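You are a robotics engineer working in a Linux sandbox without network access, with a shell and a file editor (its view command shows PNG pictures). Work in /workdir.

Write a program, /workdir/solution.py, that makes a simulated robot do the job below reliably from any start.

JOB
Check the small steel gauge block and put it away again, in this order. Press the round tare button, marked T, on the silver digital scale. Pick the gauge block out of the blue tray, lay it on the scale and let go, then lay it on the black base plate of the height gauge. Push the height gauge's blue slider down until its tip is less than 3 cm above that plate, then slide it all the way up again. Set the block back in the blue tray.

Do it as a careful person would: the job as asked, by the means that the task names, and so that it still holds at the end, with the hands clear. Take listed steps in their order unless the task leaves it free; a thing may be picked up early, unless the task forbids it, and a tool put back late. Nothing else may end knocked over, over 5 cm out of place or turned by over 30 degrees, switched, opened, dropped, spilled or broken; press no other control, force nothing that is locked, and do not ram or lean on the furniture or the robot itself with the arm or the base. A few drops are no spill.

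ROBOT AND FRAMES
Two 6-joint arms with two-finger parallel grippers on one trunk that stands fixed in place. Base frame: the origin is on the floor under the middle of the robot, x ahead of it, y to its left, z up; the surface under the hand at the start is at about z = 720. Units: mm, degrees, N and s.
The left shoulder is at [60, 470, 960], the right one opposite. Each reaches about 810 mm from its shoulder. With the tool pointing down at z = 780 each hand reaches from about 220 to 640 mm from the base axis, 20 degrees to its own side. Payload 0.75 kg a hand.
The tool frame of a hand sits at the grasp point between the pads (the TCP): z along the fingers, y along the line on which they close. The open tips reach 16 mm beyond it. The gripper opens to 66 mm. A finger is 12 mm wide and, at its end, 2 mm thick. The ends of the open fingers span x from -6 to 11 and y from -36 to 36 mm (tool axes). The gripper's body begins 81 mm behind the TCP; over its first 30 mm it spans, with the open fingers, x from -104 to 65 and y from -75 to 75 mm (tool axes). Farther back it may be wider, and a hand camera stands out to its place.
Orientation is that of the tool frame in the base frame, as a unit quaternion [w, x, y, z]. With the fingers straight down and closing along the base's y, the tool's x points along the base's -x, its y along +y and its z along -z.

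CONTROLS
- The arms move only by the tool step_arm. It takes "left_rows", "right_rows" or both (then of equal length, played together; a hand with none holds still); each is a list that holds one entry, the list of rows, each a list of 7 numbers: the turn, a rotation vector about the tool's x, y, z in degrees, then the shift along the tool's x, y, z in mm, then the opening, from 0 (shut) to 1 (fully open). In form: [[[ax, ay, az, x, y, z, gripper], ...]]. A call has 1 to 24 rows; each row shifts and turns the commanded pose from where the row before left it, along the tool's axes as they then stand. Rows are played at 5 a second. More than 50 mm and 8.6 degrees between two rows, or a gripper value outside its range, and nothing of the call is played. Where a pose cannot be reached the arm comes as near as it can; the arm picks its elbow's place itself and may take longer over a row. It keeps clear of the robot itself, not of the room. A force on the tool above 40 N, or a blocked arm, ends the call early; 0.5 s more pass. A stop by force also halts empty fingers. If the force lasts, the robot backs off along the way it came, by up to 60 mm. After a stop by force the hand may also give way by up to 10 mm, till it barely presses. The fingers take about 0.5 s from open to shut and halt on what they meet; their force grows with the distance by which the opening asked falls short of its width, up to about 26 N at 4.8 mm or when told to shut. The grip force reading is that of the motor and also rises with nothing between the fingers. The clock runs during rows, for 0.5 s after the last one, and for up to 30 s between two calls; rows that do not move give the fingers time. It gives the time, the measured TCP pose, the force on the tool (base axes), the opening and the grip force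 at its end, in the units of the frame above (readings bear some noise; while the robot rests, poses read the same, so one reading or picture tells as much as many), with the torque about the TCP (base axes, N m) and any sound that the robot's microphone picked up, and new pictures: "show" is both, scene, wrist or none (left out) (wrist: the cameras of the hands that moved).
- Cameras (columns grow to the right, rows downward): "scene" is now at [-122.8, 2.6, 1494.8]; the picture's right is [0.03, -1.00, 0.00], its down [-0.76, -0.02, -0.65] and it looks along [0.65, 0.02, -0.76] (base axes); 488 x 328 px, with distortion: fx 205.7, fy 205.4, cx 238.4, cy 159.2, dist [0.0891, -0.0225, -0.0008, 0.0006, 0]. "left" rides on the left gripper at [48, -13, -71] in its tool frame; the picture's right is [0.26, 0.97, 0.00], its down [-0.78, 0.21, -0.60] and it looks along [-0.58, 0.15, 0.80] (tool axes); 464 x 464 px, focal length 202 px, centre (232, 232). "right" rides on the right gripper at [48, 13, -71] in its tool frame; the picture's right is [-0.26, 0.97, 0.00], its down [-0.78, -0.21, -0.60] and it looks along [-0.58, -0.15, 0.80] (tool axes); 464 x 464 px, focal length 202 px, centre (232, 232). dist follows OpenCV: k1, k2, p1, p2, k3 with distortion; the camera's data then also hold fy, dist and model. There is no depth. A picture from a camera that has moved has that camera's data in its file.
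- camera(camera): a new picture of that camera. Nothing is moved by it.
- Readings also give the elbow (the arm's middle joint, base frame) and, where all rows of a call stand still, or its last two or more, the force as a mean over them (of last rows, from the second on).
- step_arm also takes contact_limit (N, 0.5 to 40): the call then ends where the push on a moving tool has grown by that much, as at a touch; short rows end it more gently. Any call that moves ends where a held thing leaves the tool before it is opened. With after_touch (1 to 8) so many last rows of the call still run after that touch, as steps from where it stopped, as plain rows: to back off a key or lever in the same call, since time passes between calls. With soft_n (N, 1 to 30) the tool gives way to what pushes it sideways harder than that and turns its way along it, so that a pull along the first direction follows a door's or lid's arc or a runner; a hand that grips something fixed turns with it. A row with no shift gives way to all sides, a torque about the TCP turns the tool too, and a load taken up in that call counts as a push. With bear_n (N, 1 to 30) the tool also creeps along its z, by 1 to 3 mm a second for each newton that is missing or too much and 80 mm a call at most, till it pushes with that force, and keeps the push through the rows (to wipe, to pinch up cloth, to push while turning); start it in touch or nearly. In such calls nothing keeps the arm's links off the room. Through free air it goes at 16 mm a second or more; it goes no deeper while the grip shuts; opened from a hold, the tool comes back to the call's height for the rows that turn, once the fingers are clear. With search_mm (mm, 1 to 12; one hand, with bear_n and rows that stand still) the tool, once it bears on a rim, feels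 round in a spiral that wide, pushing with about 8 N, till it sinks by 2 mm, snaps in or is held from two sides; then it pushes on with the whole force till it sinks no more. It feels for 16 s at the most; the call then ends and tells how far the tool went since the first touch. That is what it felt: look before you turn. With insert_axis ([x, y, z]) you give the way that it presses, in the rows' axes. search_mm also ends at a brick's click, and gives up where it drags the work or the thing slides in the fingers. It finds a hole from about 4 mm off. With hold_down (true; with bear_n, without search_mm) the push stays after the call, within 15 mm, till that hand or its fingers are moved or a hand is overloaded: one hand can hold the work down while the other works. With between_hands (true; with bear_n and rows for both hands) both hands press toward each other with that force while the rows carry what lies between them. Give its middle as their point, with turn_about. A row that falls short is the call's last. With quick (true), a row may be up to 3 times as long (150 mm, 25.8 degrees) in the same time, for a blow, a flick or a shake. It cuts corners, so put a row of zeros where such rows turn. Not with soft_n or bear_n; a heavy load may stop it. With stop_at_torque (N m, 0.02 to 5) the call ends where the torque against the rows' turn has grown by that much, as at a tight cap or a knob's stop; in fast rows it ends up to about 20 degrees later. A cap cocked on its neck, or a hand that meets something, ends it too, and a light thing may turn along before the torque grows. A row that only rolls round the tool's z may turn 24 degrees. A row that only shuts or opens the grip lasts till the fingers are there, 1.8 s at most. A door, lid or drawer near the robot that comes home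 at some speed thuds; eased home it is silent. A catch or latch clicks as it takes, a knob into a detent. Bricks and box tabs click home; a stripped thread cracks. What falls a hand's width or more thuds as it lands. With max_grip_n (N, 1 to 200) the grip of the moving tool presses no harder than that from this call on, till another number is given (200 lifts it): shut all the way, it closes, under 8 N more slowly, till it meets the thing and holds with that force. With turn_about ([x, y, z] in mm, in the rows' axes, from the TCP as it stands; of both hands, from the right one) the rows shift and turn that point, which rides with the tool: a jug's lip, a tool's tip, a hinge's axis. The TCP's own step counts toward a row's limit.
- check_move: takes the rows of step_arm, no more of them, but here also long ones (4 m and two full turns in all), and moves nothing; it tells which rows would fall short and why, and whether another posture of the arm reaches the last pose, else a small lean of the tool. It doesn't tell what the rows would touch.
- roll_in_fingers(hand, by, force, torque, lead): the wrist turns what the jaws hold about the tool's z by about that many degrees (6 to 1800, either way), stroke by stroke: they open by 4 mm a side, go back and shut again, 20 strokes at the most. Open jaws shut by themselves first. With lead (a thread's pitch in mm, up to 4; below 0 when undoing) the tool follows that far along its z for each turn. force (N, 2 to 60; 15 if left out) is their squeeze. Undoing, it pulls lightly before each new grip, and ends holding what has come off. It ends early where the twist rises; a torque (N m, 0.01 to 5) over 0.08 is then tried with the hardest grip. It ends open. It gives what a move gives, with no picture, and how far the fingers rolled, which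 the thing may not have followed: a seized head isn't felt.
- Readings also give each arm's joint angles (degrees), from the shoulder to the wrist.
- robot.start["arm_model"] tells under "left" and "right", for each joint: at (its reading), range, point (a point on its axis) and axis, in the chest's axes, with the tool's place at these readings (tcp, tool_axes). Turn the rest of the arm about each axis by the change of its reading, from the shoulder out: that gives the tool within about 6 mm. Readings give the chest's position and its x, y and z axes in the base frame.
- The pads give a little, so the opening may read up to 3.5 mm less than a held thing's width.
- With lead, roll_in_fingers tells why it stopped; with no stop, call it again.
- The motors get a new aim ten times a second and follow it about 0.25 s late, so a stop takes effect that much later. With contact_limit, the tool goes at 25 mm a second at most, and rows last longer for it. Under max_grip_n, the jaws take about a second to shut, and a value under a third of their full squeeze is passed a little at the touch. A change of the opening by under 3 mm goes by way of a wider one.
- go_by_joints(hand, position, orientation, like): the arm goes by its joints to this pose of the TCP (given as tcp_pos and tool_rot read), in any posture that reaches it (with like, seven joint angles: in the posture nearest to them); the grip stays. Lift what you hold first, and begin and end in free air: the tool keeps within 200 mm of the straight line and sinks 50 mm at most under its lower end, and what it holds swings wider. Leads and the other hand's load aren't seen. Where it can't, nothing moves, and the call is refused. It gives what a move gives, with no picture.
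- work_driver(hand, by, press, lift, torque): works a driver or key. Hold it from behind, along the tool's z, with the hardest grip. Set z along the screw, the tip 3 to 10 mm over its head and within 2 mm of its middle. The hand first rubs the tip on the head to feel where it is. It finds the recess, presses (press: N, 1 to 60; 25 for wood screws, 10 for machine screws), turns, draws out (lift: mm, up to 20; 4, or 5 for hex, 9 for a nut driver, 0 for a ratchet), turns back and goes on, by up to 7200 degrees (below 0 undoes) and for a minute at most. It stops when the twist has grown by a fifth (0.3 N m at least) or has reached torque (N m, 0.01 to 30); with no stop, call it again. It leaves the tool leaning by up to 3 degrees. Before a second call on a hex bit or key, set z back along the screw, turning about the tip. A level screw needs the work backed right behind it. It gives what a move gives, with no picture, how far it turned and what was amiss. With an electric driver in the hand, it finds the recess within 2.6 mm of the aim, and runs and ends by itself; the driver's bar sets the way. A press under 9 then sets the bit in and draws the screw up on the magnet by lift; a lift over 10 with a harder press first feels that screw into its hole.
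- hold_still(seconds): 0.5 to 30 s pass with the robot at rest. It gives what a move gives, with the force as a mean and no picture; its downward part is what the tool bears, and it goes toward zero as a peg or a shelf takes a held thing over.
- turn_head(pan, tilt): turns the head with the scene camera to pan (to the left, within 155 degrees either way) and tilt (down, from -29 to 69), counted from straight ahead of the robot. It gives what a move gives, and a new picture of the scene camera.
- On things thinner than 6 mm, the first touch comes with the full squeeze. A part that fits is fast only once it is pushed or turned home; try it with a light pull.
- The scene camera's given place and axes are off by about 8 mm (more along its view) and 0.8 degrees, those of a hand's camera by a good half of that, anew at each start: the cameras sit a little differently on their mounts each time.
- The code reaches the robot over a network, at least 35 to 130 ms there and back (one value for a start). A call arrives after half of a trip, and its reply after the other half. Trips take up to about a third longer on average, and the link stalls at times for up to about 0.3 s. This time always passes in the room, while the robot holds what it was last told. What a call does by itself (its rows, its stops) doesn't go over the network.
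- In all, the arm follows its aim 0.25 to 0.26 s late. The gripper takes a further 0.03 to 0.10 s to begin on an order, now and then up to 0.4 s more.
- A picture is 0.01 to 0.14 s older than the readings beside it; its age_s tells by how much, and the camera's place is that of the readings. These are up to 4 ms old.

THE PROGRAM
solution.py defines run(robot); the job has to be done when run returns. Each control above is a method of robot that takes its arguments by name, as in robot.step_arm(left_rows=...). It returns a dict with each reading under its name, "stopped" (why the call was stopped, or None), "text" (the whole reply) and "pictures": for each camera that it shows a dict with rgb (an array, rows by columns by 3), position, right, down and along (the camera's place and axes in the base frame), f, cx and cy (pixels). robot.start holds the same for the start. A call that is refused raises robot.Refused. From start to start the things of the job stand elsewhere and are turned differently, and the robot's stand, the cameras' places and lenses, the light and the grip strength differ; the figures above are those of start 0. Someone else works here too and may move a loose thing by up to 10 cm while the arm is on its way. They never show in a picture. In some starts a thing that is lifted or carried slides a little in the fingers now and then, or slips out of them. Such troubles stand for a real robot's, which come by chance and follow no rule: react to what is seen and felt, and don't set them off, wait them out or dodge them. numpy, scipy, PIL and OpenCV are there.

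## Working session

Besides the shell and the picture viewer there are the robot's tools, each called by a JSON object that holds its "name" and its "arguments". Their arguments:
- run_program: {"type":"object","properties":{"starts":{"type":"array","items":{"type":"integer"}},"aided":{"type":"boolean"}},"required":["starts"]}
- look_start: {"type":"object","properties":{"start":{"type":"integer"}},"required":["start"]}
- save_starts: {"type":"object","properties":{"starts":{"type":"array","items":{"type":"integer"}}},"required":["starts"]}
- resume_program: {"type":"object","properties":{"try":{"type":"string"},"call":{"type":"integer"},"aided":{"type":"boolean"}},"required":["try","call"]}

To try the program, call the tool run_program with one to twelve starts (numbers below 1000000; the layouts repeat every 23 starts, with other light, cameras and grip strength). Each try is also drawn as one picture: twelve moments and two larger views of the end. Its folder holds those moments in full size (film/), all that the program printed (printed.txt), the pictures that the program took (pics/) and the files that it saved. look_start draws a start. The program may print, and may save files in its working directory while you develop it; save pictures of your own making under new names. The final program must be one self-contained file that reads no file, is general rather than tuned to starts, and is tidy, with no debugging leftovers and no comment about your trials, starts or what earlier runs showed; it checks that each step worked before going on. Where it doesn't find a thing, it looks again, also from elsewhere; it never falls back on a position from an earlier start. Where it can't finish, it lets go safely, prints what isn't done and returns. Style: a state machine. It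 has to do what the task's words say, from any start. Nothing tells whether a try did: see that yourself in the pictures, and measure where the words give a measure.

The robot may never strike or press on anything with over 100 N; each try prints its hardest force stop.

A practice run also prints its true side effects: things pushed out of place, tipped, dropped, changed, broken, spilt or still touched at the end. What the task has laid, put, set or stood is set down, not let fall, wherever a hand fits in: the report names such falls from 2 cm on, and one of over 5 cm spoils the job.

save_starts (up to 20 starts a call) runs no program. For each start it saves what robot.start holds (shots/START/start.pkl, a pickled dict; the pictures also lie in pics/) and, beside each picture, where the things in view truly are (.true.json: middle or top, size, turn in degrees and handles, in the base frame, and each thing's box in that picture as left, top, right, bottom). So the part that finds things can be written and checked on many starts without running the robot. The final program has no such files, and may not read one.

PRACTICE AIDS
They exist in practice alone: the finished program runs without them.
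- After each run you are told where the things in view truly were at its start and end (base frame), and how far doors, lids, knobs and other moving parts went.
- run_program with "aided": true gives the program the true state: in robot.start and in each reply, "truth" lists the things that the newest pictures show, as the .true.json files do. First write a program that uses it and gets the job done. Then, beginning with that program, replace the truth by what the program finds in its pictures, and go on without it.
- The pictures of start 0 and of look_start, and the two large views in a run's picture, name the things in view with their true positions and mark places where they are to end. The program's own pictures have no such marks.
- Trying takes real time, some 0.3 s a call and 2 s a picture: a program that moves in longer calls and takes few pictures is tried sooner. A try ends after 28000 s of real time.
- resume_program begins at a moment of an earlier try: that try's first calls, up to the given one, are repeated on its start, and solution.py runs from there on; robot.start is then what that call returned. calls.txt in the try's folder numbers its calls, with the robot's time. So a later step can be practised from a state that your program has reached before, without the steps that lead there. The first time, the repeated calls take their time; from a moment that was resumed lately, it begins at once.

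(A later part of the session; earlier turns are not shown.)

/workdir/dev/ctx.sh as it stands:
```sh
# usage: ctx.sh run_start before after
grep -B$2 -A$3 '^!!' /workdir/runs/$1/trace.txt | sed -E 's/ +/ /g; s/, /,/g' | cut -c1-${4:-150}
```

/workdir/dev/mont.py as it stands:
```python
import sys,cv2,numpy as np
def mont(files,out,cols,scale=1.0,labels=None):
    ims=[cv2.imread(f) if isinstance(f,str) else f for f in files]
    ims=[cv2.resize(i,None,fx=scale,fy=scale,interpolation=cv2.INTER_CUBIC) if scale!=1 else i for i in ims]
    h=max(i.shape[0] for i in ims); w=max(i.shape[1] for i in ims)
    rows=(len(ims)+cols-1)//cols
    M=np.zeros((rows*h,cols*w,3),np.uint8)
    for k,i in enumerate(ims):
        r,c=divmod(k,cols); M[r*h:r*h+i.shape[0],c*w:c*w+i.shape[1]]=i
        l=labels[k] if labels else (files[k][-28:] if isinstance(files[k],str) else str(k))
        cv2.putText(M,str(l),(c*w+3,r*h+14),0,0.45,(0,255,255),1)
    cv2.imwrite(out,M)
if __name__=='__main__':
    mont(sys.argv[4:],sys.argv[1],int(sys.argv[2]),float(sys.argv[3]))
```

{"name": "run_program", "arguments": {"starts": [18,21,3,9,40,41,42,43,44,45,46,47]}}

```text
start 18: the program ran to its end; ended at 200 s after 74 calls; force stops 0; side effects: none; picture: runs/017_start18/film.png
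truly, at the start (base frame, mm): digital scale tare button middle [384.0, -141.0, 739.0], slid to -0.0 (shut 0.0, open 2.0); gauge block middle [350.0, 94.0, 728.0], turned -90.0 degrees; digital scale pan top [488.0, -86.0, 738.0], turned -90.0 degrees; height gauge plate top [518.0, 194.0, 760.0], turned -90.0 degrees; gauge slider middle [605.0, 191.0, 908.0], slid to 1.5 (shut 0.0, open 90.0); parts tray top [350.0, 94.0, 724.0], turned 0.0 degrees; digital scale middle [470.0, -86.0, 729.0], turned -90.0 degrees; parts tray middle [350.0, 94.0, 737.0], turned 0.0 degrees; height gauge middle [545.0, 194.0, 858.0], turned -90.0 degrees
truly, at the end (base frame, mm): digital scale tare button middle [384.0, -141.0, 739.0], slid to -0.0 (shut 0.0, open 2.0); gauge block middle [467.0, 23.0, 724.0], turned -77.0 degrees; digital scale pan top [488.0, -86.0, 738.0], turned -90.0 degrees; height gauge plate top [518.0, 194.0, 760.0], turned -90.0 degrees; gauge slider middle [605.0, 191.0, 908.0], slid to 1.5 (shut 0.0, open 90.0); parts tray top [350.0, 94.0, 724.0], turned 0.0 degrees; wiping cloth middle [555.0, 530.0, 730.0], turned -87.0 degrees
truly, parts that move: digital scale tare button slides from 0 (shut) to 2 (open) mm: -0 at the start, -0 to 2 on the way, -0 at the end; gauge slider slides from 0 (shut) to 90 (open) mm: 1.5 at the start, 1.5 to 1.5 on the way, 1.5 at the end
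Could not lay the block down: the block slipped out of the fingers.
Could not pick up the block: no hand can get at the block and its next place.
Could not pick up the block: no hand can get at the block and its next place.
Could not pick up the block: no hand can get at the block and its next place.
Could not pick up the block: no hand can get at the block and its next place.
Could not pick up the block: no hand can get at the block and its next place.
Could not pick up the block: no hand can get at the block and its next place.
Not done: lay the block on the base plate; push the slider down; slide the slider up; set the block back in the tray; take the hands away.

start 21: the program ran to its end; ended at 327 s after 170 calls; force stops 0; side effects: none; picture: runs/017_start21/film.png
truly, at the start (base frame, mm): digital scale tare button middle [375.0, -35.0, 739.0], slid to -0.0 (shut 0.0, open 2.0); gauge block middle [341.0, 200.0, 728.0], turned -90.0 degrees; digital scale pan top [479.0, 20.0, 738.0], turned -90.0 degrees; height gauge plate top [509.0, 300.0, 760.0], turned -90.0 degrees; gauge slider middle [596.0, 297.0, 908.0], slid to 1.5 (shut 0.0, open 90.0); parts tray top [341.0, 200.0, 724.0], turned 0.0 degrees; digital scale middle [461.0, 20.0, 729.0], turned -90.0 degrees; parts tray middle [341.0, 200.0, 737.0], turned 0.0 degrees
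truly, at the end (base frame, mm): gauge block middle [342.0, 200.0, 728.0], turned -92.0 degrees; digital scale pan top [479.0, 20.0, 738.0], turned -90.0 degrees; height gauge plate top [509.0, 300.0, 760.0], turned -90.0 degrees; gauge slider middle [596.0, 297.0, 909.0], slid to 0.1 (shut 0.0, open 90.0); parts tray top [341.0, 200.0, 724.0], turned 0.0 degrees; wiping cloth middle [505.0, 580.0, 730.0], turned -87.0 degrees
truly, parts that move: digital scale tare button slides from 0 (shut) to 2 (open) mm: -0 at the start, -0 to 2 on the way, -0 at the end; gauge slider slides from 0 (shut) to 90 (open) mm: 1.5 at the start, -0 to 76.9 on the way, 0.1 at the end
The job is done.

start 3: the program ran to its end; ended at 452 s after 215 calls; force stops 0; side effects: none; picture: runs/017_start3/film.png
truly, at the start (base frame, mm): digital scale tare button middle [384.0, -40.0, 739.0], slid to -0.0 (shut 0.0, open 2.0); gauge block middle [350.0, 195.0, 728.0], turned -90.0 degrees; digital scale pan top [488.0, 15.0, 738.0], turned -90.0 degrees; height gauge plate top [518.0, 295.0, 760.0], turned -90.0 degrees; gauge slider middle [605.0, 292.0, 908.0], slid to 1.5 (shut 0.0, open 90.0); parts tray top [350.0, 195.0, 724.0], turned 0.0 degrees; digital scale middle [470.0, 15.0, 729.0], turned -90.0 degrees; parts tray middle [350.0, 195.0, 737.0], turned 0.0 degrees
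truly, at the end (base frame, mm): digital scale tare button middle [385.0, -41.0, 739.0], slid to -0.0 (shut 0.0, open 2.0); gauge block middle [348.0, 192.0, 728.0], turned 90.0 degrees; digital scale pan top [489.0, 13.0, 738.0], turned -90.0 degrees; height gauge plate top [518.0, 295.0, 760.0], turned -90.0 degrees; gauge slider middle [605.0, 292.0, 909.0], slid to 0.1 (shut 0.0, open 90.0); parts tray top [350.0, 195.0, 724.0], turned 0.0 degrees
truly, parts that move: digital scale tare button slides from 0 (shut) to 2 (open) mm: -0 at the start, -0 to 2 on the way, -0 at the end; gauge slider slides from 0 (shut) to 90 (open) mm: 1.5 at the start, -0 to 77.1 on the way, 0.1 at the end
Could not lay the block down: the block slipped out of the fingers.
Could not pick up the block: something holds the fingers up.
Could not pick up the block: something holds the fingers up.
The job is done.

start 9: the program ran to its end; ended at 318 s after 161 calls; force stops 0; side effects: none; picture: runs/017_start9/film.png
truly, at the start (base frame, mm): digital scale tare button middle [384.0, -149.0, 739.0], slid to -0.0 (shut 0.0, open 2.0); gauge block middle [350.0, 86.0, 728.0], turned -90.0 degrees; digital scale pan top [488.0, -94.0, 738.0], turned -90.0 degrees; height gauge plate top [518.0, 186.0, 760.0], turned -90.0 degrees; gauge slider middle [605.0, 183.0, 908.0], slid to 1.5 (shut 0.0, open 90.0); parts tray top [350.0, 86.0, 724.0], turned 0.0 degrees; parts tray middle [350.0, 86.0, 737.0], turned 0.0 degrees; digital scale middle [470.0, -94.0, 729.0], turned -90.0 degrees; height gauge middle [545.0, 186.0, 858.0], turned -90.0 degrees
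truly, at the end (base frame, mm): digital scale tare button middle [384.0, -149.0, 739.0], slid to -0.0 (shut 0.0, open 2.0); gauge block middle [341.0, 86.0, 728.0], turned -90.0 degrees; digital scale pan top [488.0, -94.0, 738.0], turned -90.0 degrees; height gauge plate top [518.0, 186.0, 760.0], turned -90.0 degrees; gauge slider middle [605.0, 183.0, 909.0], slid to 0.1 (shut 0.0, open 90.0); parts tray top [350.0, 86.0, 724.0], turned 0.0 degrees
truly, parts that move: digital scale tare button slides from 0 (shut) to 2 (open) mm: -0 at the start, -0 to 2 on the way, -0 at the end; gauge slider slides from 0 (shut) to 90 (open) mm: 1.5 at the start, -0 to 74.7 on the way, 0.1 at the end
The job is done.

start 40: the program ran to its end; ended at 301 s after 158 calls; force stops 0; side effects: none; picture: runs/017_start40/film.png
truly, at the start (base frame, mm): digital scale tare button middle [334.0, -166.0, 739.0], slid to -0.0 (shut 0.0, open 2.0); gauge block middle [300.0, 69.0, 728.0], turned -90.0 degrees; digital scale pan top [438.0, -111.0, 738.0], turned -90.0 degrees; height gauge plate top [468.0, 169.0, 760.0], turned -90.0 degrees; gauge slider middle [555.0, 166.0, 908.0], slid to 1.5 (shut 0.0, open 90.0); parts tray top [300.0, 69.0, 724.0], turned 0.0 degrees; parts tray middle [300.0, 69.0, 737.0], turned 0.0 degrees; digital scale middle [420.0, -111.0, 729.0], turned -90.0 degrees; height gauge middle [495.0, 169.0, 858.0], turned -90.0 degrees
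truly, at the end (base frame, mm): digital scale tare button middle [334.0, -166.0, 739.0], slid to -0.0 (shut 0.0, open 2.0); gauge block middle [295.0, 69.0, 728.0], turned -91.0 degrees; digital scale pan top [438.0, -111.0, 738.0], turned -90.0 degrees; height gauge plate top [468.0, 169.0, 760.0], turned -90.0 degrees; gauge slider middle [555.0, 166.0, 909.0], slid to 0.0 (shut 0.0, open 90.0); parts tray top [300.0, 69.0, 724.0], turned 0.0 degrees; wiping cloth middle [505.0, 580.0, 730.0], turned -87.0 degrees
truly, parts that move: digital scale tare button slides from 0 (shut) to 2 (open) mm: -0 at the start, -0 to 2 on the way, -0 at the end; gauge slider slides from 0 (shut) to 90 (open) mm: 1.5 at the start, -0 to 78.5 on the way, 0 at the end
The job is done.

start 41: the program ran to its end; ended at 351 s after 178 calls; force stops 0; side effects: none; picture: runs/017_start41/film.png
truly, at the start (base frame, mm): digital scale tare button middle [384.0, -141.0, 739.0], slid to -0.0 (shut 0.0, open 2.0); gauge block middle [350.0, 94.0, 728.0], turned -90.0 degrees; digital scale pan top [488.0, -86.0, 738.0], turned -90.0 degrees; height gauge plate top [518.0, 194.0, 760.0], turned -90.0 degrees; gauge slider middle [605.0, 191.0, 908.0], slid to 1.5 (shut 0.0, open 90.0); parts tray top [350.0, 94.0, 724.0], turned 0.0 degrees; parts tray middle [350.0, 94.0, 737.0], turned 0.0 degrees; digital scale middle [470.0, -86.0, 729.0], turned -90.0 degrees; height gauge middle [545.0, 194.0, 858.0], turned -90.0 degrees
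truly, at the end (base frame, mm): digital scale tare button middle [384.0, -141.0, 739.0], slid to -0.0 (shut 0.0, open 2.0); gauge block middle [349.0, 92.0, 728.0], turned -91.0 degrees; digital scale pan top [488.0, -86.0, 738.0], turned -90.0 degrees; height gauge plate top [518.0, 194.0, 760.0], turned -90.0 degrees; gauge slider middle [605.0, 191.0, 909.0], slid to 0.1 (shut 0.0, open 90.0); parts tray top [350.0, 94.0, 724.0], turned 0.0 degrees
truly, parts that move: digital scale tare button slides from 0 (shut) to 2 (open) mm: -0 at the start, -0 to 2 on the way, -0 at the end; gauge slider slides from 0 (shut) to 90 (open) mm: 1.5 at the start, -0 to 75.2 on the way, 0.1 at the end
Could not pick up the block: the block has moved.
The job is done.

start 42: the program ran to its end; ended at 292 s after 155 calls; force stops 0; side effects: none; picture: runs/017_start42/film.png
truly, at the start (base frame, mm): digital scale tare button middle [384.0, 35.0, 739.0], slid to -0.0 (shut 0.0, open 2.0); gauge block middle [350.0, 270.0, 728.0], turned -90.0 degrees; digital scale pan top [488.0, 90.0, 738.0], turned -90.0 degrees; height gauge plate top [518.0, 370.0, 760.0], turned -90.0 degrees; gauge slider middle [605.0, 367.0, 908.0], slid to 1.5 (shut 0.0, open 90.0); parts tray top [350.0, 270.0, 724.0], turned 0.0 degrees; height gauge middle [545.0, 370.0, 858.0], turned -90.0 degrees
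truly, at the end (base frame, mm): gauge block middle [373.0, 270.0, 728.0], turned -89.0 degrees; digital scale pan top [488.0, 90.0, 738.0], turned -90.0 degrees; height gauge plate top [518.0, 370.0, 760.0], turned -90.0 degrees; gauge slider middle [605.0, 367.0, 909.0], slid to 0.1 (shut 0.0, open 90.0); parts tray top [350.0, 270.0, 724.0], turned 0.0 degrees; parts tray middle [350.0, 270.0, 737.0], turned 0.0 degrees; height gauge middle [545.0, 370.0, 858.0], turned -90.0 degrees
truly, parts that move: digital scale tare button slides from 0 (shut) to 2 (open) mm: -0 at the start, -0 to 1.5 on the way, -0 at the end; gauge slider slides from 0 (shut) to 90 (open) mm: 1.5 at the start, -0 to 74.9 on the way, 0.1 at the end
The job is done.

start 43: the program ran to its end; ended at 322 s after 165 calls; force stops 0; side effects: none; picture: runs/017_start43/film.png
truly, at the start (base frame, mm): digital scale tare button middle [324.0, -35.0, 739.0], slid to -0.0 (shut 0.0, open 2.0); gauge block middle [290.0, 200.0, 728.0], turned -90.0 degrees; digital scale pan top [428.0, 20.0, 738.0], turned -90.0 degrees; height gauge plate top [458.0, 300.0, 760.0], turned -90.0 degrees; gauge slider middle [545.0, 297.0, 908.0], slid to 1.5 (shut 0.0, open 90.0); parts tray top [290.0, 200.0, 724.0], turned 0.0 degrees; digital scale middle [410.0, 20.0, 729.0], turned -90.0 degrees; height gauge middle [485.0, 300.0, 858.0], turned -90.0 degrees; parts tray middle [290.0, 200.0, 737.0], turned 0.0 degrees; wiping cloth middle [555.0, 580.0, 730.0], turned -87.0 degrees
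truly, at the end (base frame, mm): gauge block middle [314.0, 199.0, 728.0], turned -90.0 degrees; digital scale pan top [428.0, 20.0, 738.0], turned -90.0 degrees; height gauge plate top [460.0, 303.0, 760.0], turned -88.0 degrees; gauge slider middle [547.0, 303.0, 909.0], slid to 0.1 (shut 0.0, open 90.0); parts tray top [290.0, 200.0, 724.0], turned 0.0 degrees; height gauge middle [487.0, 304.0, 858.0], turned -88.0 degrees
truly, parts that move: digital scale tare button slides from 0 (shut) to 2 (open) mm: -0 at the start, -0 to 2 on the way, -0 at the end; gauge slider slides from 0 (shut) to 90 (open) mm: 1.5 at the start, -0 to 77.3 on the way, 0.1 at the end
The job is done.

start 44: the program ran to its end; ended at 340 s after 174 calls; force stops 0; side effects: none; picture: runs/017_start44/film.png
truly, at the start (base frame, mm): digital scale tare button middle [375.0, -35.0, 739.0], slid to -0.0 (shut 0.0, open 2.0); gauge block middle [341.0, 200.0, 728.0], turned -90.0 degrees; digital scale pan top [479.0, 20.0, 738.0], turned -90.0 degrees; height gauge plate top [509.0, 300.0, 760.0], turned -90.0 degrees; gauge slider middle [596.0, 297.0, 908.0], slid to 1.5 (shut 0.0, open 90.0); parts tray top [341.0, 200.0, 724.0], turned 0.0 degrees; digital scale middle [461.0, 20.0, 729.0], turned -90.0 degrees; parts tray middle [341.0, 200.0, 737.0], turned 0.0 degrees
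truly, at the end (base frame, mm): gauge block middle [330.0, 198.0, 728.0], turned -91.0 degrees; digital scale pan top [479.0, 20.0, 738.0], turned -90.0 degrees; height gauge plate top [509.0, 300.0, 760.0], turned -90.0 degrees; gauge slider middle [596.0, 297.0, 909.0], slid to 0.1 (shut 0.0, open 90.0); parts tray top [341.0, 200.0, 724.0], turned 0.0 degrees; wiping cloth middle [505.0, 580.0, 730.0], turned -87.0 degrees
truly, parts that move: digital scale tare button slides from 0 (shut) to 2 (open) mm: -0 at the start, -0 to 2 on the way, -0 at the end; gauge slider slides from 0 (shut) to 90 (open) mm: 1.5 at the start, -0 to 76.9 on the way, 0.1 at the end
Could not pick up the block: the gauge was not where it had been.
The job is done.

start 45: the program ran to its end; ended at 310 s after 168 calls; force stops 0; side effects: none; picture: runs/017_start45/film.png
truly, at the start (base frame, mm): digital scale tare button middle [334.0, -85.0, 739.0], slid to -0.0 (shut 0.0, open 2.0); gauge block middle [300.0, 150.0, 728.0], turned -90.0 degrees; digital scale pan top [438.0, -30.0, 738.0], turned -90.0 degrees; height gauge plate top [468.0, 250.0, 760.0], turned -90.0 degrees; gauge slider middle [555.0, 247.0, 908.0], slid to 1.5 (shut 0.0, open 90.0); parts tray top [300.0, 150.0, 724.0], turned 0.0 degrees; height gauge middle [495.0, 250.0, 858.0], turned -90.0 degrees; digital scale middle [420.0, -30.0, 729.0], turned -90.0 degrees; parts tray middle [300.0, 150.0, 737.0], turned 0.0 degrees; wiping cloth middle [555.0, 530.0, 730.0], turned -87.0 degrees
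truly, at the end (base frame, mm): digital scale tare button middle [334.0, -85.0, 739.0], slid to -0.0 (shut 0.0, open 2.0); gauge block middle [304.0, 149.0, 728.0], turned -92.0 degrees; digital scale pan top [438.0, -30.0, 738.0], turned -90.0 degrees; height gauge plate top [468.0, 250.0, 760.0], turned -90.0 degrees; gauge slider middle [555.0, 247.0, 909.0], slid to 0.1 (shut 0.0, open 90.0); parts tray top [300.0, 150.0, 724.0], turned 0.0 degrees
truly, parts that move: digital scale tare button slides from 0 (shut) to 2 (open) mm: -0 at the start, -0 to 2 on the way, -0 at the end; gauge slider slides from 0 (shut) to 90 (open) mm: 1.5 at the start, -0 to 76.4 on the way, 0.1 at the end
The job is done.

start 46: the program ran to its end; ended at 327 s after 163 calls; force stops 0; side effects: none; picture: runs/017_start46/film.png
truly, at the start (base frame, mm): digital scale tare button middle [432.0, -85.0, 739.0], slid to -0.0 (shut 0.0, open 2.0); gauge block middle [398.0, 150.0, 728.0], turned -90.0 degrees; digital scale pan top [536.0, -30.0, 738.0], turned -90.0 degrees; height gauge plate top [566.0, 250.0, 760.0], turned -90.0 degrees; gauge slider middle [653.0, 247.0, 908.0], slid to 1.5 (shut 0.0, open 90.0); parts tray top [398.0, 150.0, 724.0], turned 0.0 degrees; parts tray middle [398.0, 150.0, 737.0], turned 0.0 degrees; height gauge middle [593.0, 250.0, 858.0], turned -90.0 degrees; digital scale middle [518.0, -30.0, 729.0], turned -90.0 degrees
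truly, at the end (base frame, mm): digital scale tare button middle [432.0, -85.0, 739.0], slid to -0.0 (shut 0.0, open 2.0); gauge block middle [382.0, 149.0, 728.0], turned -91.0 degrees; digital scale pan top [536.0, -30.0, 738.0], turned -90.0 degrees; height gauge plate top [566.0, 250.0, 760.0], turned -90.0 degrees; gauge slider middle [653.0, 247.0, 909.0], slid to 0.1 (shut 0.0, open 90.0); parts tray top [398.0, 150.0, 724.0], turned 0.0 degrees
truly, parts that move: digital scale tare button slides from 0 (shut) to 2 (open) mm: -0 at the start, -0 to 2 on the way, -0 at the end; gauge slider slides from 0 (shut) to 90 (open) mm: 1.5 at the start, -0 to 76.3 on the way, 0.1 at the end
The job is done.

start 47: the program ran to its end; ended at 791 s after 247 calls; force stops 1, the hardest at 40 N; side effects: none; picture: runs/017_start47/film.png
truly, at the start (base frame, mm): digital scale tare button middle [334.0, -150.0, 739.0], slid to -0.0 (shut 0.0, open 2.0); gauge block middle [300.0, 85.0, 728.0], turned -90.0 degrees; digital scale pan top [438.0, -95.0, 738.0], turned -90.0 degrees; height gauge plate top [468.0, 185.0, 760.0], turned -90.0 degrees; gauge slider middle [555.0, 182.0, 908.0], slid to 1.5 (shut 0.0, open 90.0); parts tray top [300.0, 85.0, 724.0], turned 0.0 degrees; parts tray middle [300.0, 85.0, 737.0], turned 0.0 degrees; digital scale middle [420.0, -95.0, 729.0], turned -90.0 degrees; height gauge middle [495.0, 185.0, 858.0], turned -90.0 degrees
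truly, at the end (base frame, mm): 
truly, parts that move: digital scale tare button slides from 0 (shut) to 2 (open) mm: -0 at the start, -0 to 2 on the way, -0 at the end; gauge slider slides from 0 (shut) to 90 (open) mm: 1.5 at the start, -0 to 82.1 on the way, 0.1 at the end
Could not slide the slider up: the left arm was stopped: stopped in row 4 (left hand): the force on the tool passed its limit at 40 N (the readings are from after the stop); the commanded pose is now the measured one.
Could not lay the block down: the block slipped out of the fingers.
Could not pick up the block: the block was not where it had been.
Could not pick up the block: the block was not where it had been.
Could not pick up the block: the block was not where it had been.
Could not pick up the block: the block did not show.
Could not pick up the block: the block was not where it had been.
Could not pick up the block: the block was not where it had been.
Not done: set the block back in the tray; take the hands away.
```

```bash
cd /workdir; python dev/sum.py 017; sh dev/ctx.sh 017_start47 12 6 170 | head -150
```

```text
017_start3 452s |find 03ov.44 |tare s-0 |pick |seek s+0n |lay heard: thud stopped in row 9 ( !!the block slipped out of the fingers!! |pick |seek 14fbX 19fb.49 s+7 !!something holds the fingers up!! |pick s+6 !!something holds the fingers up!! |pick s+4 |lay s-0 |check |pick s-2n |lay s+4 |check |DN |UP |pick s-2n |lay s+2 |check |clear
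017_start9 318s |find |tare s+0 |pick |seek s+0n |lay s-0 |check 16fb.48 |pick s+0n |lay 22tr.44 s+2 |check |DN |UP |pick s-2n |lay s+4 |check |clear
017_start18 200s |find 03ov.46 |tare s-0 |pick |seek s+0n |lay s-0 F35 |check |pick s+1n |lay !!the block slipped out of the fingers!! |pick |seek !!no hand can get at the block and its next place!! |pick !!no hand can get at the block and its next place!! |pick !!no hand can get at the block and its next place!! |pick !!no hand can get at the block and its next place!! |pick !!no hand can get at the block and its next place!! |pick !!no hand can get at the block and its next place!!
017_start21 327s |find |tare s-0 |pick |seek s-1n |lay s-1 |check |pick s-2n |lay s-0 |check |DN |UP |pick 31svX s-2n |lay s-0 |check |clear
017_start40 301s |find 03ov.43 |tare s-1 |pick |seek s+0n |lay s-0 |check |pick s-3n |lay 22tr.47 s+2 |check |DN |UP |pick s+0n |lay s-0 |check |clear
017_start41 351s |find 03ov.47 |tare s-0 |pick |seek s+0n |lay s+3 |check |pick !!the block has moved!! |pick s-2n |lay s+0 |check |DN |UP |pick s-2n |lay s+1 |check |clear
017_start42 292s |find 03ov.47 |tare s-0 |pick |seek s-1n |lay s+1 |check |pick 18fb.43 s+0n |lay 22tr.49 s-1 |check |DN |UP |pick s+1n |lay s+1 |check |clear
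017_start43 322s |find 03ov.45 |tare s+2 |pick |seek s-3n |lay s-0 |check |pick s-1n |lay s+1 |check |DN |UP |pick s+1n |lay s-2 |check |clear
017_start44 340s |find 03ov.48 |tare s+1 |pick |seek s-2n |lay s+1 |check |pick 18fb.49 s+0n |lay s-2 |check |DN |UP |pick 31svX 32svX 33ov.47 !!the gauge was not where it had been!! |pick 34svX s-1n |lay s-1 |check |clear
017_start45 310s |find 03ov.44 |tare s+1 |pick |seek s-0n |lay s+1 |check |pick s-2n |lay s+1 |check |DN |UP |pick s+1n |lay s+0 |check |clear
017_start46 327s |find 03ov.48 |tare s+0 |pick |seek s+0n |lay s-0 |check |pick s+0n |lay s+1 |check |DN |UP |pick s-1n |lay s+1 |check |clear
017_start47 790s |find 03ov.47 |tare s-0 |pick |seek s-2n |lay s+0 |check |pick s+1n |lay s+2 |check |DN |UP F39 !!the left arm was stopped: stopped in row 4 (lef!! |UP |pick s+0n |lay !!the block slipped out of the fingers!! |pick |seek 43fbX !!the block was not where it had been!! |pick |seek 46fb.49 47fbX !!the block was not where it had been!! |pick |seek 49fbX 51fbX 55fbX !!the block was not where it had been!! |pick |seek 57fbX 59fbX 61fbX 63fbX 65fbX !!the block did not show!! !!the block did not show!! |pick |seek 67fbX 69fbX 71fbX 73fbX 75fb.47 78fbX !!the block was not where it had been!! |pick |seek 80fbX 82fb.43 85fbX !!the block was not where it had been!!
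== slide_up 5 call 104
 #105 l 226.7 0 [548.9,121.1,833.9] miss F [2.7,-1.3,1.7] w 30.1 0.3 j 59.9
 #106 l 227.9 2 [544.2,125.2,826.4] miss [-2.2,2.1,-18.1] F [14.8,-18.7,-11.1] w 30.1 0.4 j 59.8
 #107 l 229.3 3 [544.2,124.3,835.9] miss [-2.2,1.2,-8.6] F [12.6,-15.2,-11.9] w 30.1 1.1 j 58.6
 #108 l 230.4 2 [543.8,124.4,836.4] miss [-2.6,1.3,-8.1] F [17.3,-22.5,-18.3] w 30.8 1.8 j 58.2
 #109 l 231.6 2 [544.1,124.0,837.5] miss [-2.3,0.9,-7.0] F [4.4,-5.9,-17.0] w 30.9 3.1 j 58.2
 #110 l 232.6 1 [544.0,124.4,838.6] miss [-2.4,1.3,-5.9] F [2.7,-7.2,-18.2] w 31.1 3.7 j 58.1
 #111 l 234.2 4 [546.2,123.1,857.3] miss [-0.0,0.1,-1.3] F [1.5,-5.1,-18.1] w 31.1 3.2 j 58.0
 #112 l 235.6 3 [546.4,121.8,875.4] miss [0.3,-1.1,2.6] F [16.3,-27.8,-22.4] w 30.9 2.9 j 58.0
 #113 l 236.8 2 [546.8,121.4,888.6] miss [0.8,-1.4,1.5] F [11.0,-18.9,-19.7] w 30.9 2.9 j 58.0
 #114 l 238.2 3 [545.8,121.2,902.0] miss [-0.1,-1.6,0.7] F [13.1,-19.5,-19.6] w 30.9 3.0 j 57.9
 #115 l 239.8 3 [545.3,121.4,914.6] miss [-0.7,-1.4,-1.0] F [-3.2,6.2,0.3] w 30.1 0.2 j 57.9 stopped in row 4 (left hand): the force on the tool passed its limit at 40 N 
!! the left arm was stopped: stopped in row 4 (left hand): the force on the tool passed its limit at 40 N (the readings are from after the stop); the commanded pose is no
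== recover 5 call 115
 #116 l 241.5 0 [545.3,121.3,914.7] miss F [-4.0,5.7,0.8] w 66.1 0.1 j 57.9
 #117 l 242.7 2 [541.6,118.9,915.6] miss [1.8,-0.7,9.9] F [-0.3,2.6,3.1] w 66.1 0.1 j 57.9
 #118 l 243.9 2 [532.3,116.9,904.7] miss [-0.4,1.0,-0.7] F [-2.6,6.6,4.6] w 66.1 0.0 j 59.1
 #119 l 245.1 2 [525.4,110.9,902.7] miss [0.7,-0.8,-2.3] F [3.0,-3.8,1.2] w 66.1 0.1 j 59.1
 #120 l 246.2 2 [513.1,107.9,897.1] miss [-1.0,1.7,-7.3] F [-0.5,2.5,0.9] w 66.1 0.1 j 59.2
--
 #152 l 299.4 0 [449.6,178.8,802.0] miss F [2.9,-1.7,6.1] w 44.0 0.1 j 28.5
 38fb OK 0 0.7 0.75 [449.0,179.6,760.0] -193.93 0.0 lv [0.7,1.8,0.2] gauge 0.9s
 #153 l 301.3 1 [447.6,178.2,796.2] miss [-0.6,-1.6,0.2] F [1.2,-2.8,5.9] w 44.0 0.1 j 29.0
 #154 l 302.3 1 [447.2,180.0,790.6] miss [-1.0,0.2,0.4] F [0.9,-1.5,5.9] w 44.0 0.2 j 29.8
 #155 l 303.3 1 [447.5,180.8,785.0] miss [-0.7,1.0,-1.5] F [-0.6,0.0,5.8] w 44.0 0.1 j 30.5
 #156 l 304.3 1 [447.7,180.9,782.4] miss [-0.5,1.1,-0.1] F [-1.8,0.5,6.3] w 44.0 0.0 j 30.9
 sink None miss [-0.5,1.1,0.1]
 #157 l 305.9 0 [448.8,180.1,782.3] miss F [-6.2,5.5,4.7] w 18.7 29.8 j 31.0
 #158 l 307.2 3 [442.4,186.0,794.4] miss [-6.4,5.9,-22.9] F [2.3,-1.4,-11.3] w 18.7 30.3 j 28.8
 #159 l 308.4 2 [448.1,181.2,816.7] miss [-0.7,1.1,-0.6] F [1.5,-0.3,-9.7] w 18.7 30.4 j 26.2
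== lay 6 call 159
 #160 l 311.0 10 [315.8,114.2,854.5] miss [77.9,34.0,-9.6] F [-0.8,-2.7,0.5] w 0.0 25.9 j 18.7 stopped in row 9 (left hand): the held thing left the tool; the commanded p
!! the block slipped out of the fingers
== recover 6 call 160
== pick 6 call 160
== seek_block 6 call 160
 #161 l 313.8 9 [306.6,129.9,862.9] miss [-2.7,2.8,-6.6] F [-4.3,4.5,-5.3] w 0.0 25.7 j 16.5
 #162 l 315.6 0 [307.0,129.5,864.1] miss F [-2.8,3.1,-4.6] w 65.9 0.0 j 16.5
 #163 l 316.3 0 [307.1,129.3,864.3] miss F [-3.0,3.4,-3.9] w 65.9 0.1 j 16.5
--
 40fb OK 0 0.62 0.66 [357.8,150.1,720.0] 136.76 0.0 lv [1.2,1.3,2.0] None 10.5s
 plan_carry left 20 3 59.0 2.4s
 #164 l 335.2 16 [331.3,116.7,872.3] miss [3.8,-1.3,8.1] F [-7.6,15.0,0.9] w 65.9 0.1 j 26.8
 #165 l 336.0 0 [331.3,116.6,872.4] miss F [-6.6,14.2,1.1] w 65.9 0.0 j 26.8
 41fb OK 0 0.72 0.33 [352.9,149.2,720.0] 136.12 0.0 lv [1.2,1.2,3.5] None 6.7s
 #166 l 344.3 4 [352.0,144.1,792.4] miss [-1.1,-5.3,2.3] F [0.4,-1.3,5.0] w 58.9 0.1 j 33.7
 #167 l 345.3 1 [352.9,149.5,790.0] miss [-0.2,0.1,-0.1] F [0.5,-4.0,5.2] w 58.9 0.1 j 33.9
 #168 l 346.1 0 [352.8,149.8,789.7] miss F [1.1,-3.3,5.1] w 58.9 0.1 j 33.9
 42fb OK 0 0.69 0.27 [354.3,149.9,720.0] 135.72 0.0 lv [1.2,1.1,3.7] None 5.9s
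 #169 l 353.2 2 [355.2,152.2,758.7] miss [0.7,2.1,0.7] F [-1.9,2.2,5.5] w 58.9 0.0 j 37.9
 #170 l 354.0 0 [355.4,152.4,758.6] miss F [-0.7,-0.6,4.5] w 58.9 0.0 j 37.9
 43fb FAIL lv [1.2,1.1,3.7] None 6.9s
!! the block was not where it had been
== recover 6 call 170
 #171 l 362.4 3 [351.2,159.5,802.4] miss [-4.2,7.1,-17.6] F [-1.0,1.1,-9.3] w 58.9 0.0 j 32.3
 #172 l 363.4 1 [355.1,153.0,819.8] miss [-0.3,0.6,-0.2] F [-0.1,1.7,-8.7] w 58.9 0.1 j 30.1
== pick 6 call 172
== seek_block 6 call 172
 #173 l 368.3 20 [353.9,190.4,871.9] miss [-0.4,-3.7,7.8] F [-6.7,3.0,-3.6] w 58.9 0.0 j 11.7
 #174 l 369.9 0 [353.8,190.3,872.2] miss F [-6.0,2.0,-3.9] w 65.9 0.0 j 11.7
 #175 l 370.7 0 [354.0,190.2,872.4] miss F [-5.3,3.0,-3.6] w 65.9 0.0 j 11.7
 44sv OK tray 0.68 0.56 [284.5,80.4,720.0] 5.07 0.0 lv [1.1,2.0,3.2] 1.8s
 45fb OK 0 0.59 0.75 [360.7,154.4,720.0] 137.33 0.0 lv [1.1,2.0,3.2] None 10.6s
 plan_carry left 20 3 59.0 2.2s
 #176 l 390.3 20 [333.2,122.4,870.2] miss [2.4,0.5,6.1] F [-5.8,14.8,0.2] w 65.9 0.0 j 26.7
 #177 l 391.1 0 [333.2,122.2,870.2] miss F [-6.5,14.3,0.3] w 65.9 0.1 j 26.7
 46fb OK 0 0.49 0.3 [350.8,149.3,720.0] 135.93 0.0 lv [1.1,2.0,4.0] None 7.6s
 #178 l 400.3 4 [351.6,145.6,794.7] miss [0.6,-3.9,4.7] F [1.4,-3.6,4.7] w 59.3 0.1 j 33.3
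 #179 l 401.2 1 [351.8,149.4,789.8] miss [0.8,-0.1,-0.2] F [2.1,-2.5,5.6] w 59.3 0.1 j 33.6
 #180 l 402.0 0 [351.7,149.6,789.6] miss F [0.4,-2.8,6.6] w 59.3 0.1 j 33.6
 47fb FAIL lv [1.1,2.0,4.0] None 6.0s
!! the block was not where it had been
== recover 6 call 180
 #181 l 409.5 2 [346.8,157.2,800.4] miss [-4.9,7.6,-19.6] F [1.1,-0.5,-9.1] w 59.3 0.0 j 32.2
 #182 l 410.5 1 [350.9,150.4,820.0] miss [-0.8,0.8,-0.0] F [2.9,-5.9,-7.5] w 59.3 0.0 j 29.9
== pick 6 call 182
== seek_block 6 call 182
 #183 l 412.8 7 [354.3,77.9,873.1] miss [3.5,-4.4,18.1] F [-13.0,23.7,-0.1] w 59.3 0.0 j 49.7
--
 #189 l 432.4 0 [282.8,149.7,854.9] miss F [2.6,-9.7,-6.7] w 66.0 0.0 j 14.0
 50sv OK tray 0.63 0.31 [276.0,74.2,720.0] 3.67 0.0 lv [0.7,-0.2,4.7] 1.6s
 51fb FAIL lv [0.7,-0.2,4.7] None 9.5s
 #190 l 445.5 5 [248.7,58.7,878.9] miss [2.4,0.3,10.7] F [-3.8,16.4,0.4] w 66.0 0.0 j 27.3
 #191 l 446.3 0 [248.7,58.0,879.0] miss F [-3.6,16.7,0.3] w 66.0 0.0 j 27.4
 52sv OK tray 0.71 0.63 [272.8,78.9,720.0] 3.62 0.0 lv [2.0,1.7,5.8] 1.6s
 53fb OK 0 0.51 0.38 [365.1,-26.6,738.0] -0.82 0.0 lv [2.0,1.7,5.8] scale 10.3s
 plan_carry left 8 0 44.0 8.4s
 #192 l 468.5 5 [348.6,-27.0,888.2] miss [-1.4,-0.6,0.7] F [-12.1,23.9,-1.6] w 66.0 0.1 j 45.4
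 #193 l 469.3 0 [348.7,-27.2,888.3] miss F [-12.3,22.4,-3.0] w 66.0 0.1 j 45.4
 54sv OK scale 0.75 0.86 [413.3,-101.7,720.0] -1.48 0.0 lv [1.2,0.8,2.0] 1.5s
 55fb FAIL lv [1.2,0.8,2.0] scale 6.7s
!! the block was not where it had been
== recover 6 call 193
== pick 6 call 193
== seek_block 6 call 193
 #194 l 478.8 1 [348.2,-33.3,887.0] miss [2.8,0.5,-0.5] F [-13.2,26.1,-2.8] w 66.0 0.1 j 48.4
 #195 l 479.5 0 [348.1,-33.3,887.2] miss F [-13.1,25.1,-2.4] w 66.0 0.2 j 48.4
 56sv OK scale 0.73 0.88 [413.5,-101.7,720.0] -1.38 0.0 lv [1.2,0.7,2.3] 3.1s
--
 #201 l 529.6 14 [416.7,-54.5,884.4] miss [3.4,3.1,2.2] F [-18.7,25.1,-3.1] w 66.0 0.1 j 53.1
 #202 l 530.4 0 [416.7,-54.7,884.5] miss F [-19.5,25.5,-1.9] w 66.0 0.1 j 53.2
 60sv OK scale 0.7 0.9 [415.7,-99.3,720.0] -0.82 0.0 lv [1.1,1.6,0.4] 1.4s
 61fb FAIL lv [1.1,1.6,0.4] scale 10.1s
 #203 l 547.5 22 [249.0,20.5,858.8] miss [0.5,0.3,-0.3] F [-5.2,23.6,1.6] w 66.0 0.0 j 47.4
 #204 l 548.3 0 [249.0,20.3,858.8] miss F [-4.7,22.3,0.7] w 66.0 0.0 j 47.4
 62sv OK tray 0.69 0.68 [280.7,75.5,720.0] 3.89 0.0 lv [1.4,-0.8,5.0] 1.4s
 63fb FAIL lv [1.4,-0.8,5.0] scale 9.3s
 #205 l 562.1 10 [474.7,174.8,905.9] miss [-4.7,-0.2,-3.6] F [-14.8,10.2,-2.6] w 66.0 0.0 j 29.9
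 #206 l 562.9 0 [474.8,174.7,906.1] miss F [-14.3,10.0,-2.4] w 66.0 0.1 j 29.9
 64sv OK gauge 0.57 0.48 [492.3,180.4,720.0] -0.45 -1.07 lv [0.5,1.7,5.0] 1.5s
 65fb FAIL lv [0.5,1.7,5.0] scale 9.2s
!! the block did not show
!! the block did not show
== recover 6 call 206
== pick 6 call 206
== seek_block 6 call 206
 #207 l 576.8 10 [334.7,472.0,1112.4] miss [4.7,2.0,-7.6] F [2.6,-1.1,-8.2] w 66.0 0.1 j -15.7
 #208 r 580.0 12 [288.5,-83.9,859.7] miss [7.2,-4.4,2.9] F [-2.3,-11.8,5.0] w 65.4 0.2 j 18.6
 #209 r 580.8 0 [288.6,-83.6,859.9] miss F [-2.5,-10.7,5.0] w 65.4 0.0 j 18.7
--
 plan_carry left 14 3 59.0 2.5s
 #222 l 677.4 20 [342.3,134.9,868.6] miss [3.7,2.8,1.0] F [-9.0,14.5,-0.3] w 66.0 0.0 j 25.2
 #223 l 678.2 0 [342.3,134.7,868.6] miss F [-7.6,14.4,0.1] w 66.0 0.0 j 25.2
 76fb OK 0 0.65 0.41 [351.1,148.4,720.0] 135.5 0.0 lv [0.6,2.3,4.6] None 7.3s
 #224 l 687.1 4 [352.5,144.3,791.6] miss [0.2,-5.3,2.1] F [0.5,-3.0,6.9] w 59.1 0.1 j 32.7
 #225 l 688.1 1 [352.3,150.4,788.0] miss [0.0,0.8,-1.5] F [1.5,-3.6,4.8] w 59.1 0.1 j 32.7
 #226 l 688.9 0 [352.2,150.6,787.8] miss F [1.4,-3.4,4.6] w 59.1 0.0 j 32.7
 77fb OK 0 0.59 0.27 [354.0,149.3,720.0] 135.16 0.0 lv [0.7,2.3,3.7] None 8.7s
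 #227 l 698.9 2 [353.1,153.6,757.7] miss [-2.1,3.2,0.2] F [-7.3,9.0,7.2] w 59.1 0.1 j 36.6
 #228 l 699.9 1 [355.3,150.0,756.8] miss [0.1,-0.4,-0.7] F [-7.3,8.1,5.2] w 59.1 0.1 j 36.9
 #229 l 700.6 0 [355.4,149.9,756.9] miss F [-6.5,7.9,5.4] w 59.1 0.0 j 36.9
 78fb FAIL lv [0.7,2.3,3.7] None 8.6s
!! the block was not where it had been
== recover 6 call 229
 #230 l 710.7 3 [351.9,155.5,802.9] miss [-3.5,5.6,-17.1] F [-0.6,0.3,-9.8] w 59.1 0.0 j 31.0
 #231 l 711.7 1 [356.1,149.5,820.3] miss [0.7,-0.4,0.3] F [3.3,-5.2,-7.8] w 59.1 0.1 j 29.2
== pick 6 call 231
== seek_block 6 call 231
 #232 l 716.8 20 [353.8,212.6,867.9] miss [-0.2,-3.6,12.9] F [-11.1,4.1,0.7] w 59.1 0.2 j 9.9
--
 82fb OK 0 0.43 0.75 [359.2,152.3,720.0] 136.42 0.0 lv [1.4,1.1,0.7] None 12.9s
 plan_carry left 14 3 59.0 2.9s
 #238 l 758.5 20 [339.3,132.1,868.1] miss [0.6,1.3,0.5] F [-8.5,14.5,0.9] w 66.0 0.2 j 24.8
 #239 l 759.3 0 [339.3,132.0,868.1] miss F [-8.0,14.0,0.5] w 66.0 0.1 j 24.8
 83fb OK 0 0.66 0.38 [354.0,150.2,720.0] 134.56 0.0 lv [1.5,1.1,2.6] None 6.6s
 #240 l 767.6 4 [356.5,147.3,791.8] miss [1.3,-4.1,2.3] F [1.6,-3.2,4.3] w 58.9 0.2 j 32.1
 #241 l 768.5 1 [355.8,149.3,790.3] miss [0.6,-2.1,0.8] F [0.8,-1.7,4.4] w 58.9 0.1 j 32.2
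 #242 l 769.3 0 [355.7,149.6,790.0] miss F [0.6,-0.9,4.1] w 58.9 0.1 j 32.2
 84fb OK 0 0.68 0.35 [355.4,150.5,720.0] 134.44 0.0 lv [1.6,1.1,3.2] None 5.6s
 #243 l 776.2 2 [355.7,152.3,758.4] miss [-0.9,0.6,0.9] F [1.9,-1.4,6.0] w 58.9 0.1 j 36.2
```

View /workdir/runs/017_start47/film.png

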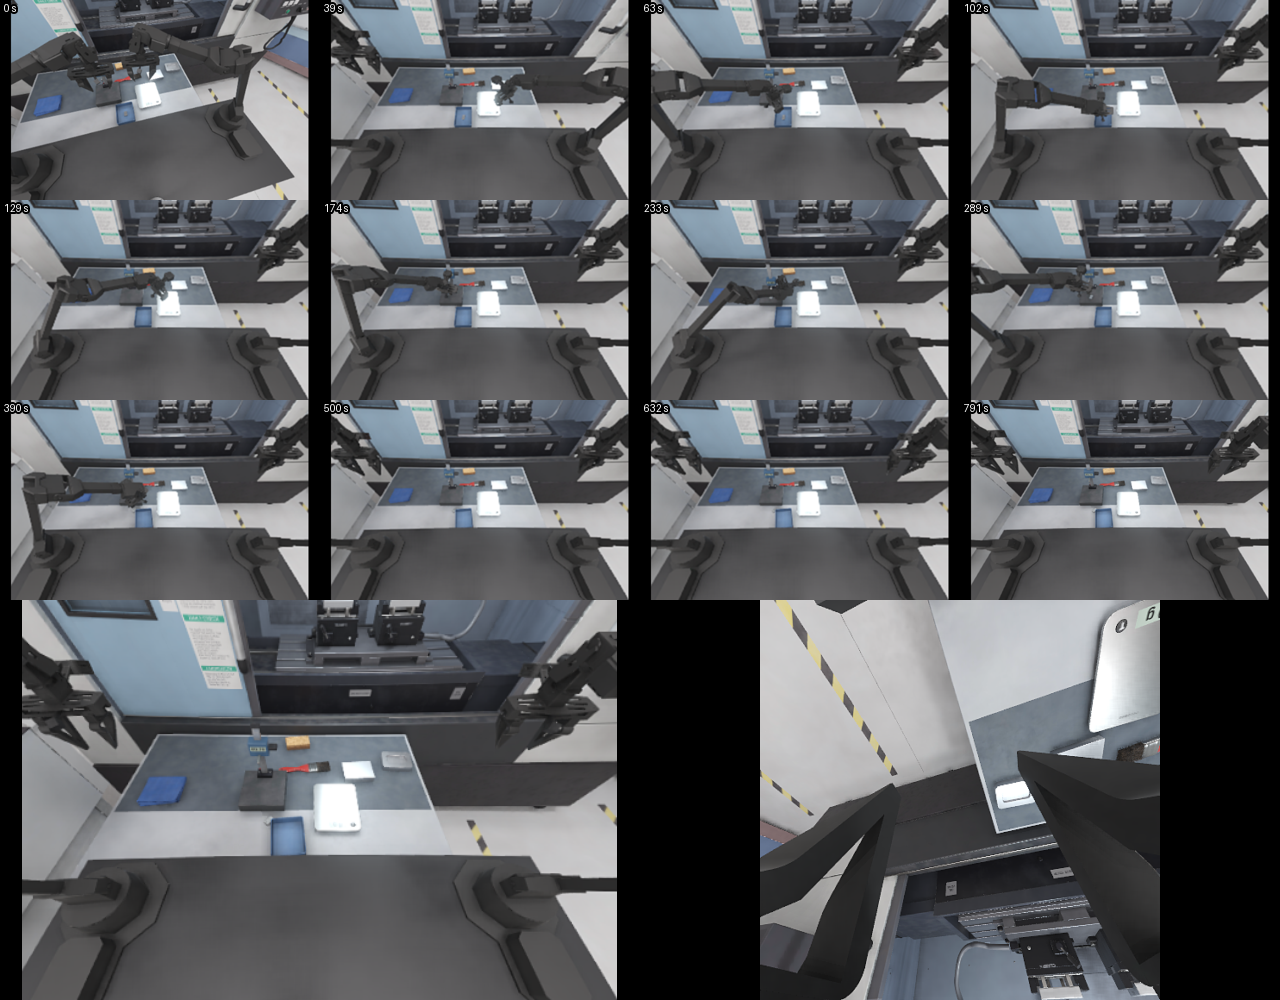

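```bash
cd /workdir; d=runs/017_start47; python dev/mont.py /workdir/v/m.jpg 3 0.55 $d/40fb.jpg $d/41fb.jpg $d/42fb.jpg $d/43fb.jpg $d/47fb.jpg $d/49fb.jpg  runs/017_start18/1[6-9]fb.jpg | tail -1; ls runs/017_start18/*.jpg | tail -8;  sh dev/ctx.sh 017_start18 8 8 170 | head -30
```

```text
runs/017_start18/15sv.jpg
runs/017_start18/16fb.jpg
runs/017_start18/17sv.jpg
runs/017_start18/18fb.jpg
runs/017_start18/19fb.jpg
runs/017_start18/20fb.jpg
runs/017_start18/21sv.jpg
runs/017_start18/22fb.jpg
 #65 l 163.9 1 [464.8,-40.5,762.2] miss [-0.0,-0.6,1.3] F [-0.7,-0.5,5.7] w 43.9 0.2 j 59.1
 #66 l 164.8 1 [466.8,-39.1,760.9] miss [2.0,0.8,1.2] F [3.3,-4.0,5.1] w 43.9 0.0 j 59.2
 sink None miss [2.0,0.8,0.6]
 #67 l 166.4 0 [466.8,-39.2,760.4] miss F [6.6,-6.6,5.8] w 18.7 27.9 j 59.3
 #68 l 167.7 3 [461.6,-33.0,774.5] miss [-5.2,6.2,-30.5] F [15.4,-18.6,-10.0] w 18.7 28.3 j 57.3
 #69 l 169.1 3 [464.0,-36.3,797.7] miss [-2.8,2.9,-7.3] F [0.0,-0.6,-10.3] w 18.7 28.2 j 55.2
== lay 3 call 69
 #70 l 171.7 11 [452.6,108.1,873.7] miss [9.0,-98.2,-26.5] F [-11.4,10.9,0.9] w 0.0 19.9 j 26.2 stopped in row 9 (left hand): the held thing left the tool; the commanded 
!! the block slipped out of the fingers
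== recover 3 call 70
== pick 3 call 70
== seek_block 3 call 70
 #71 l 173.3 3 [439.9,110.5,869.3] miss [-0.5,-4.5,-0.2] F [-15.4,12.8,-0.1] w 0.0 20.7 j 32.9
 #72 l 175.0 0 [440.1,110.6,868.6] miss F [-12.3,11.6,-0.2] w 65.8 0.0 j 33.2
 #73 l 175.8 0 [440.2,110.6,868.7] miss F [-10.9,9.8,-1.0] w 65.8 0.0 j 33.2
 21sv OK gauge 0.56 0.17 [544.3,194.9,720.0] 1.29 -1.82 lv [1.3,-0.4,3.0] 1.7s
 22fb OK 0 0.61 0.6 [469.7,18.8,720.0] 15.01 0.0 lv [1.3,-0.4,3.0] None 10.0s
!! no hand can get at the block and its next place
== recover 3 call 73
== pick 3 call 73
!! no hand can get at the block and its next place
== recover 3 call 73
== pick 3 call 73
!! no hand can get at the block and its next place
== recover 3 call 73
== pick 3 call 73
!! no hand can get at the block and its next place
== recover 3 call 73
== pick 3 call 73
!! no hand can get at the block and its next place
```

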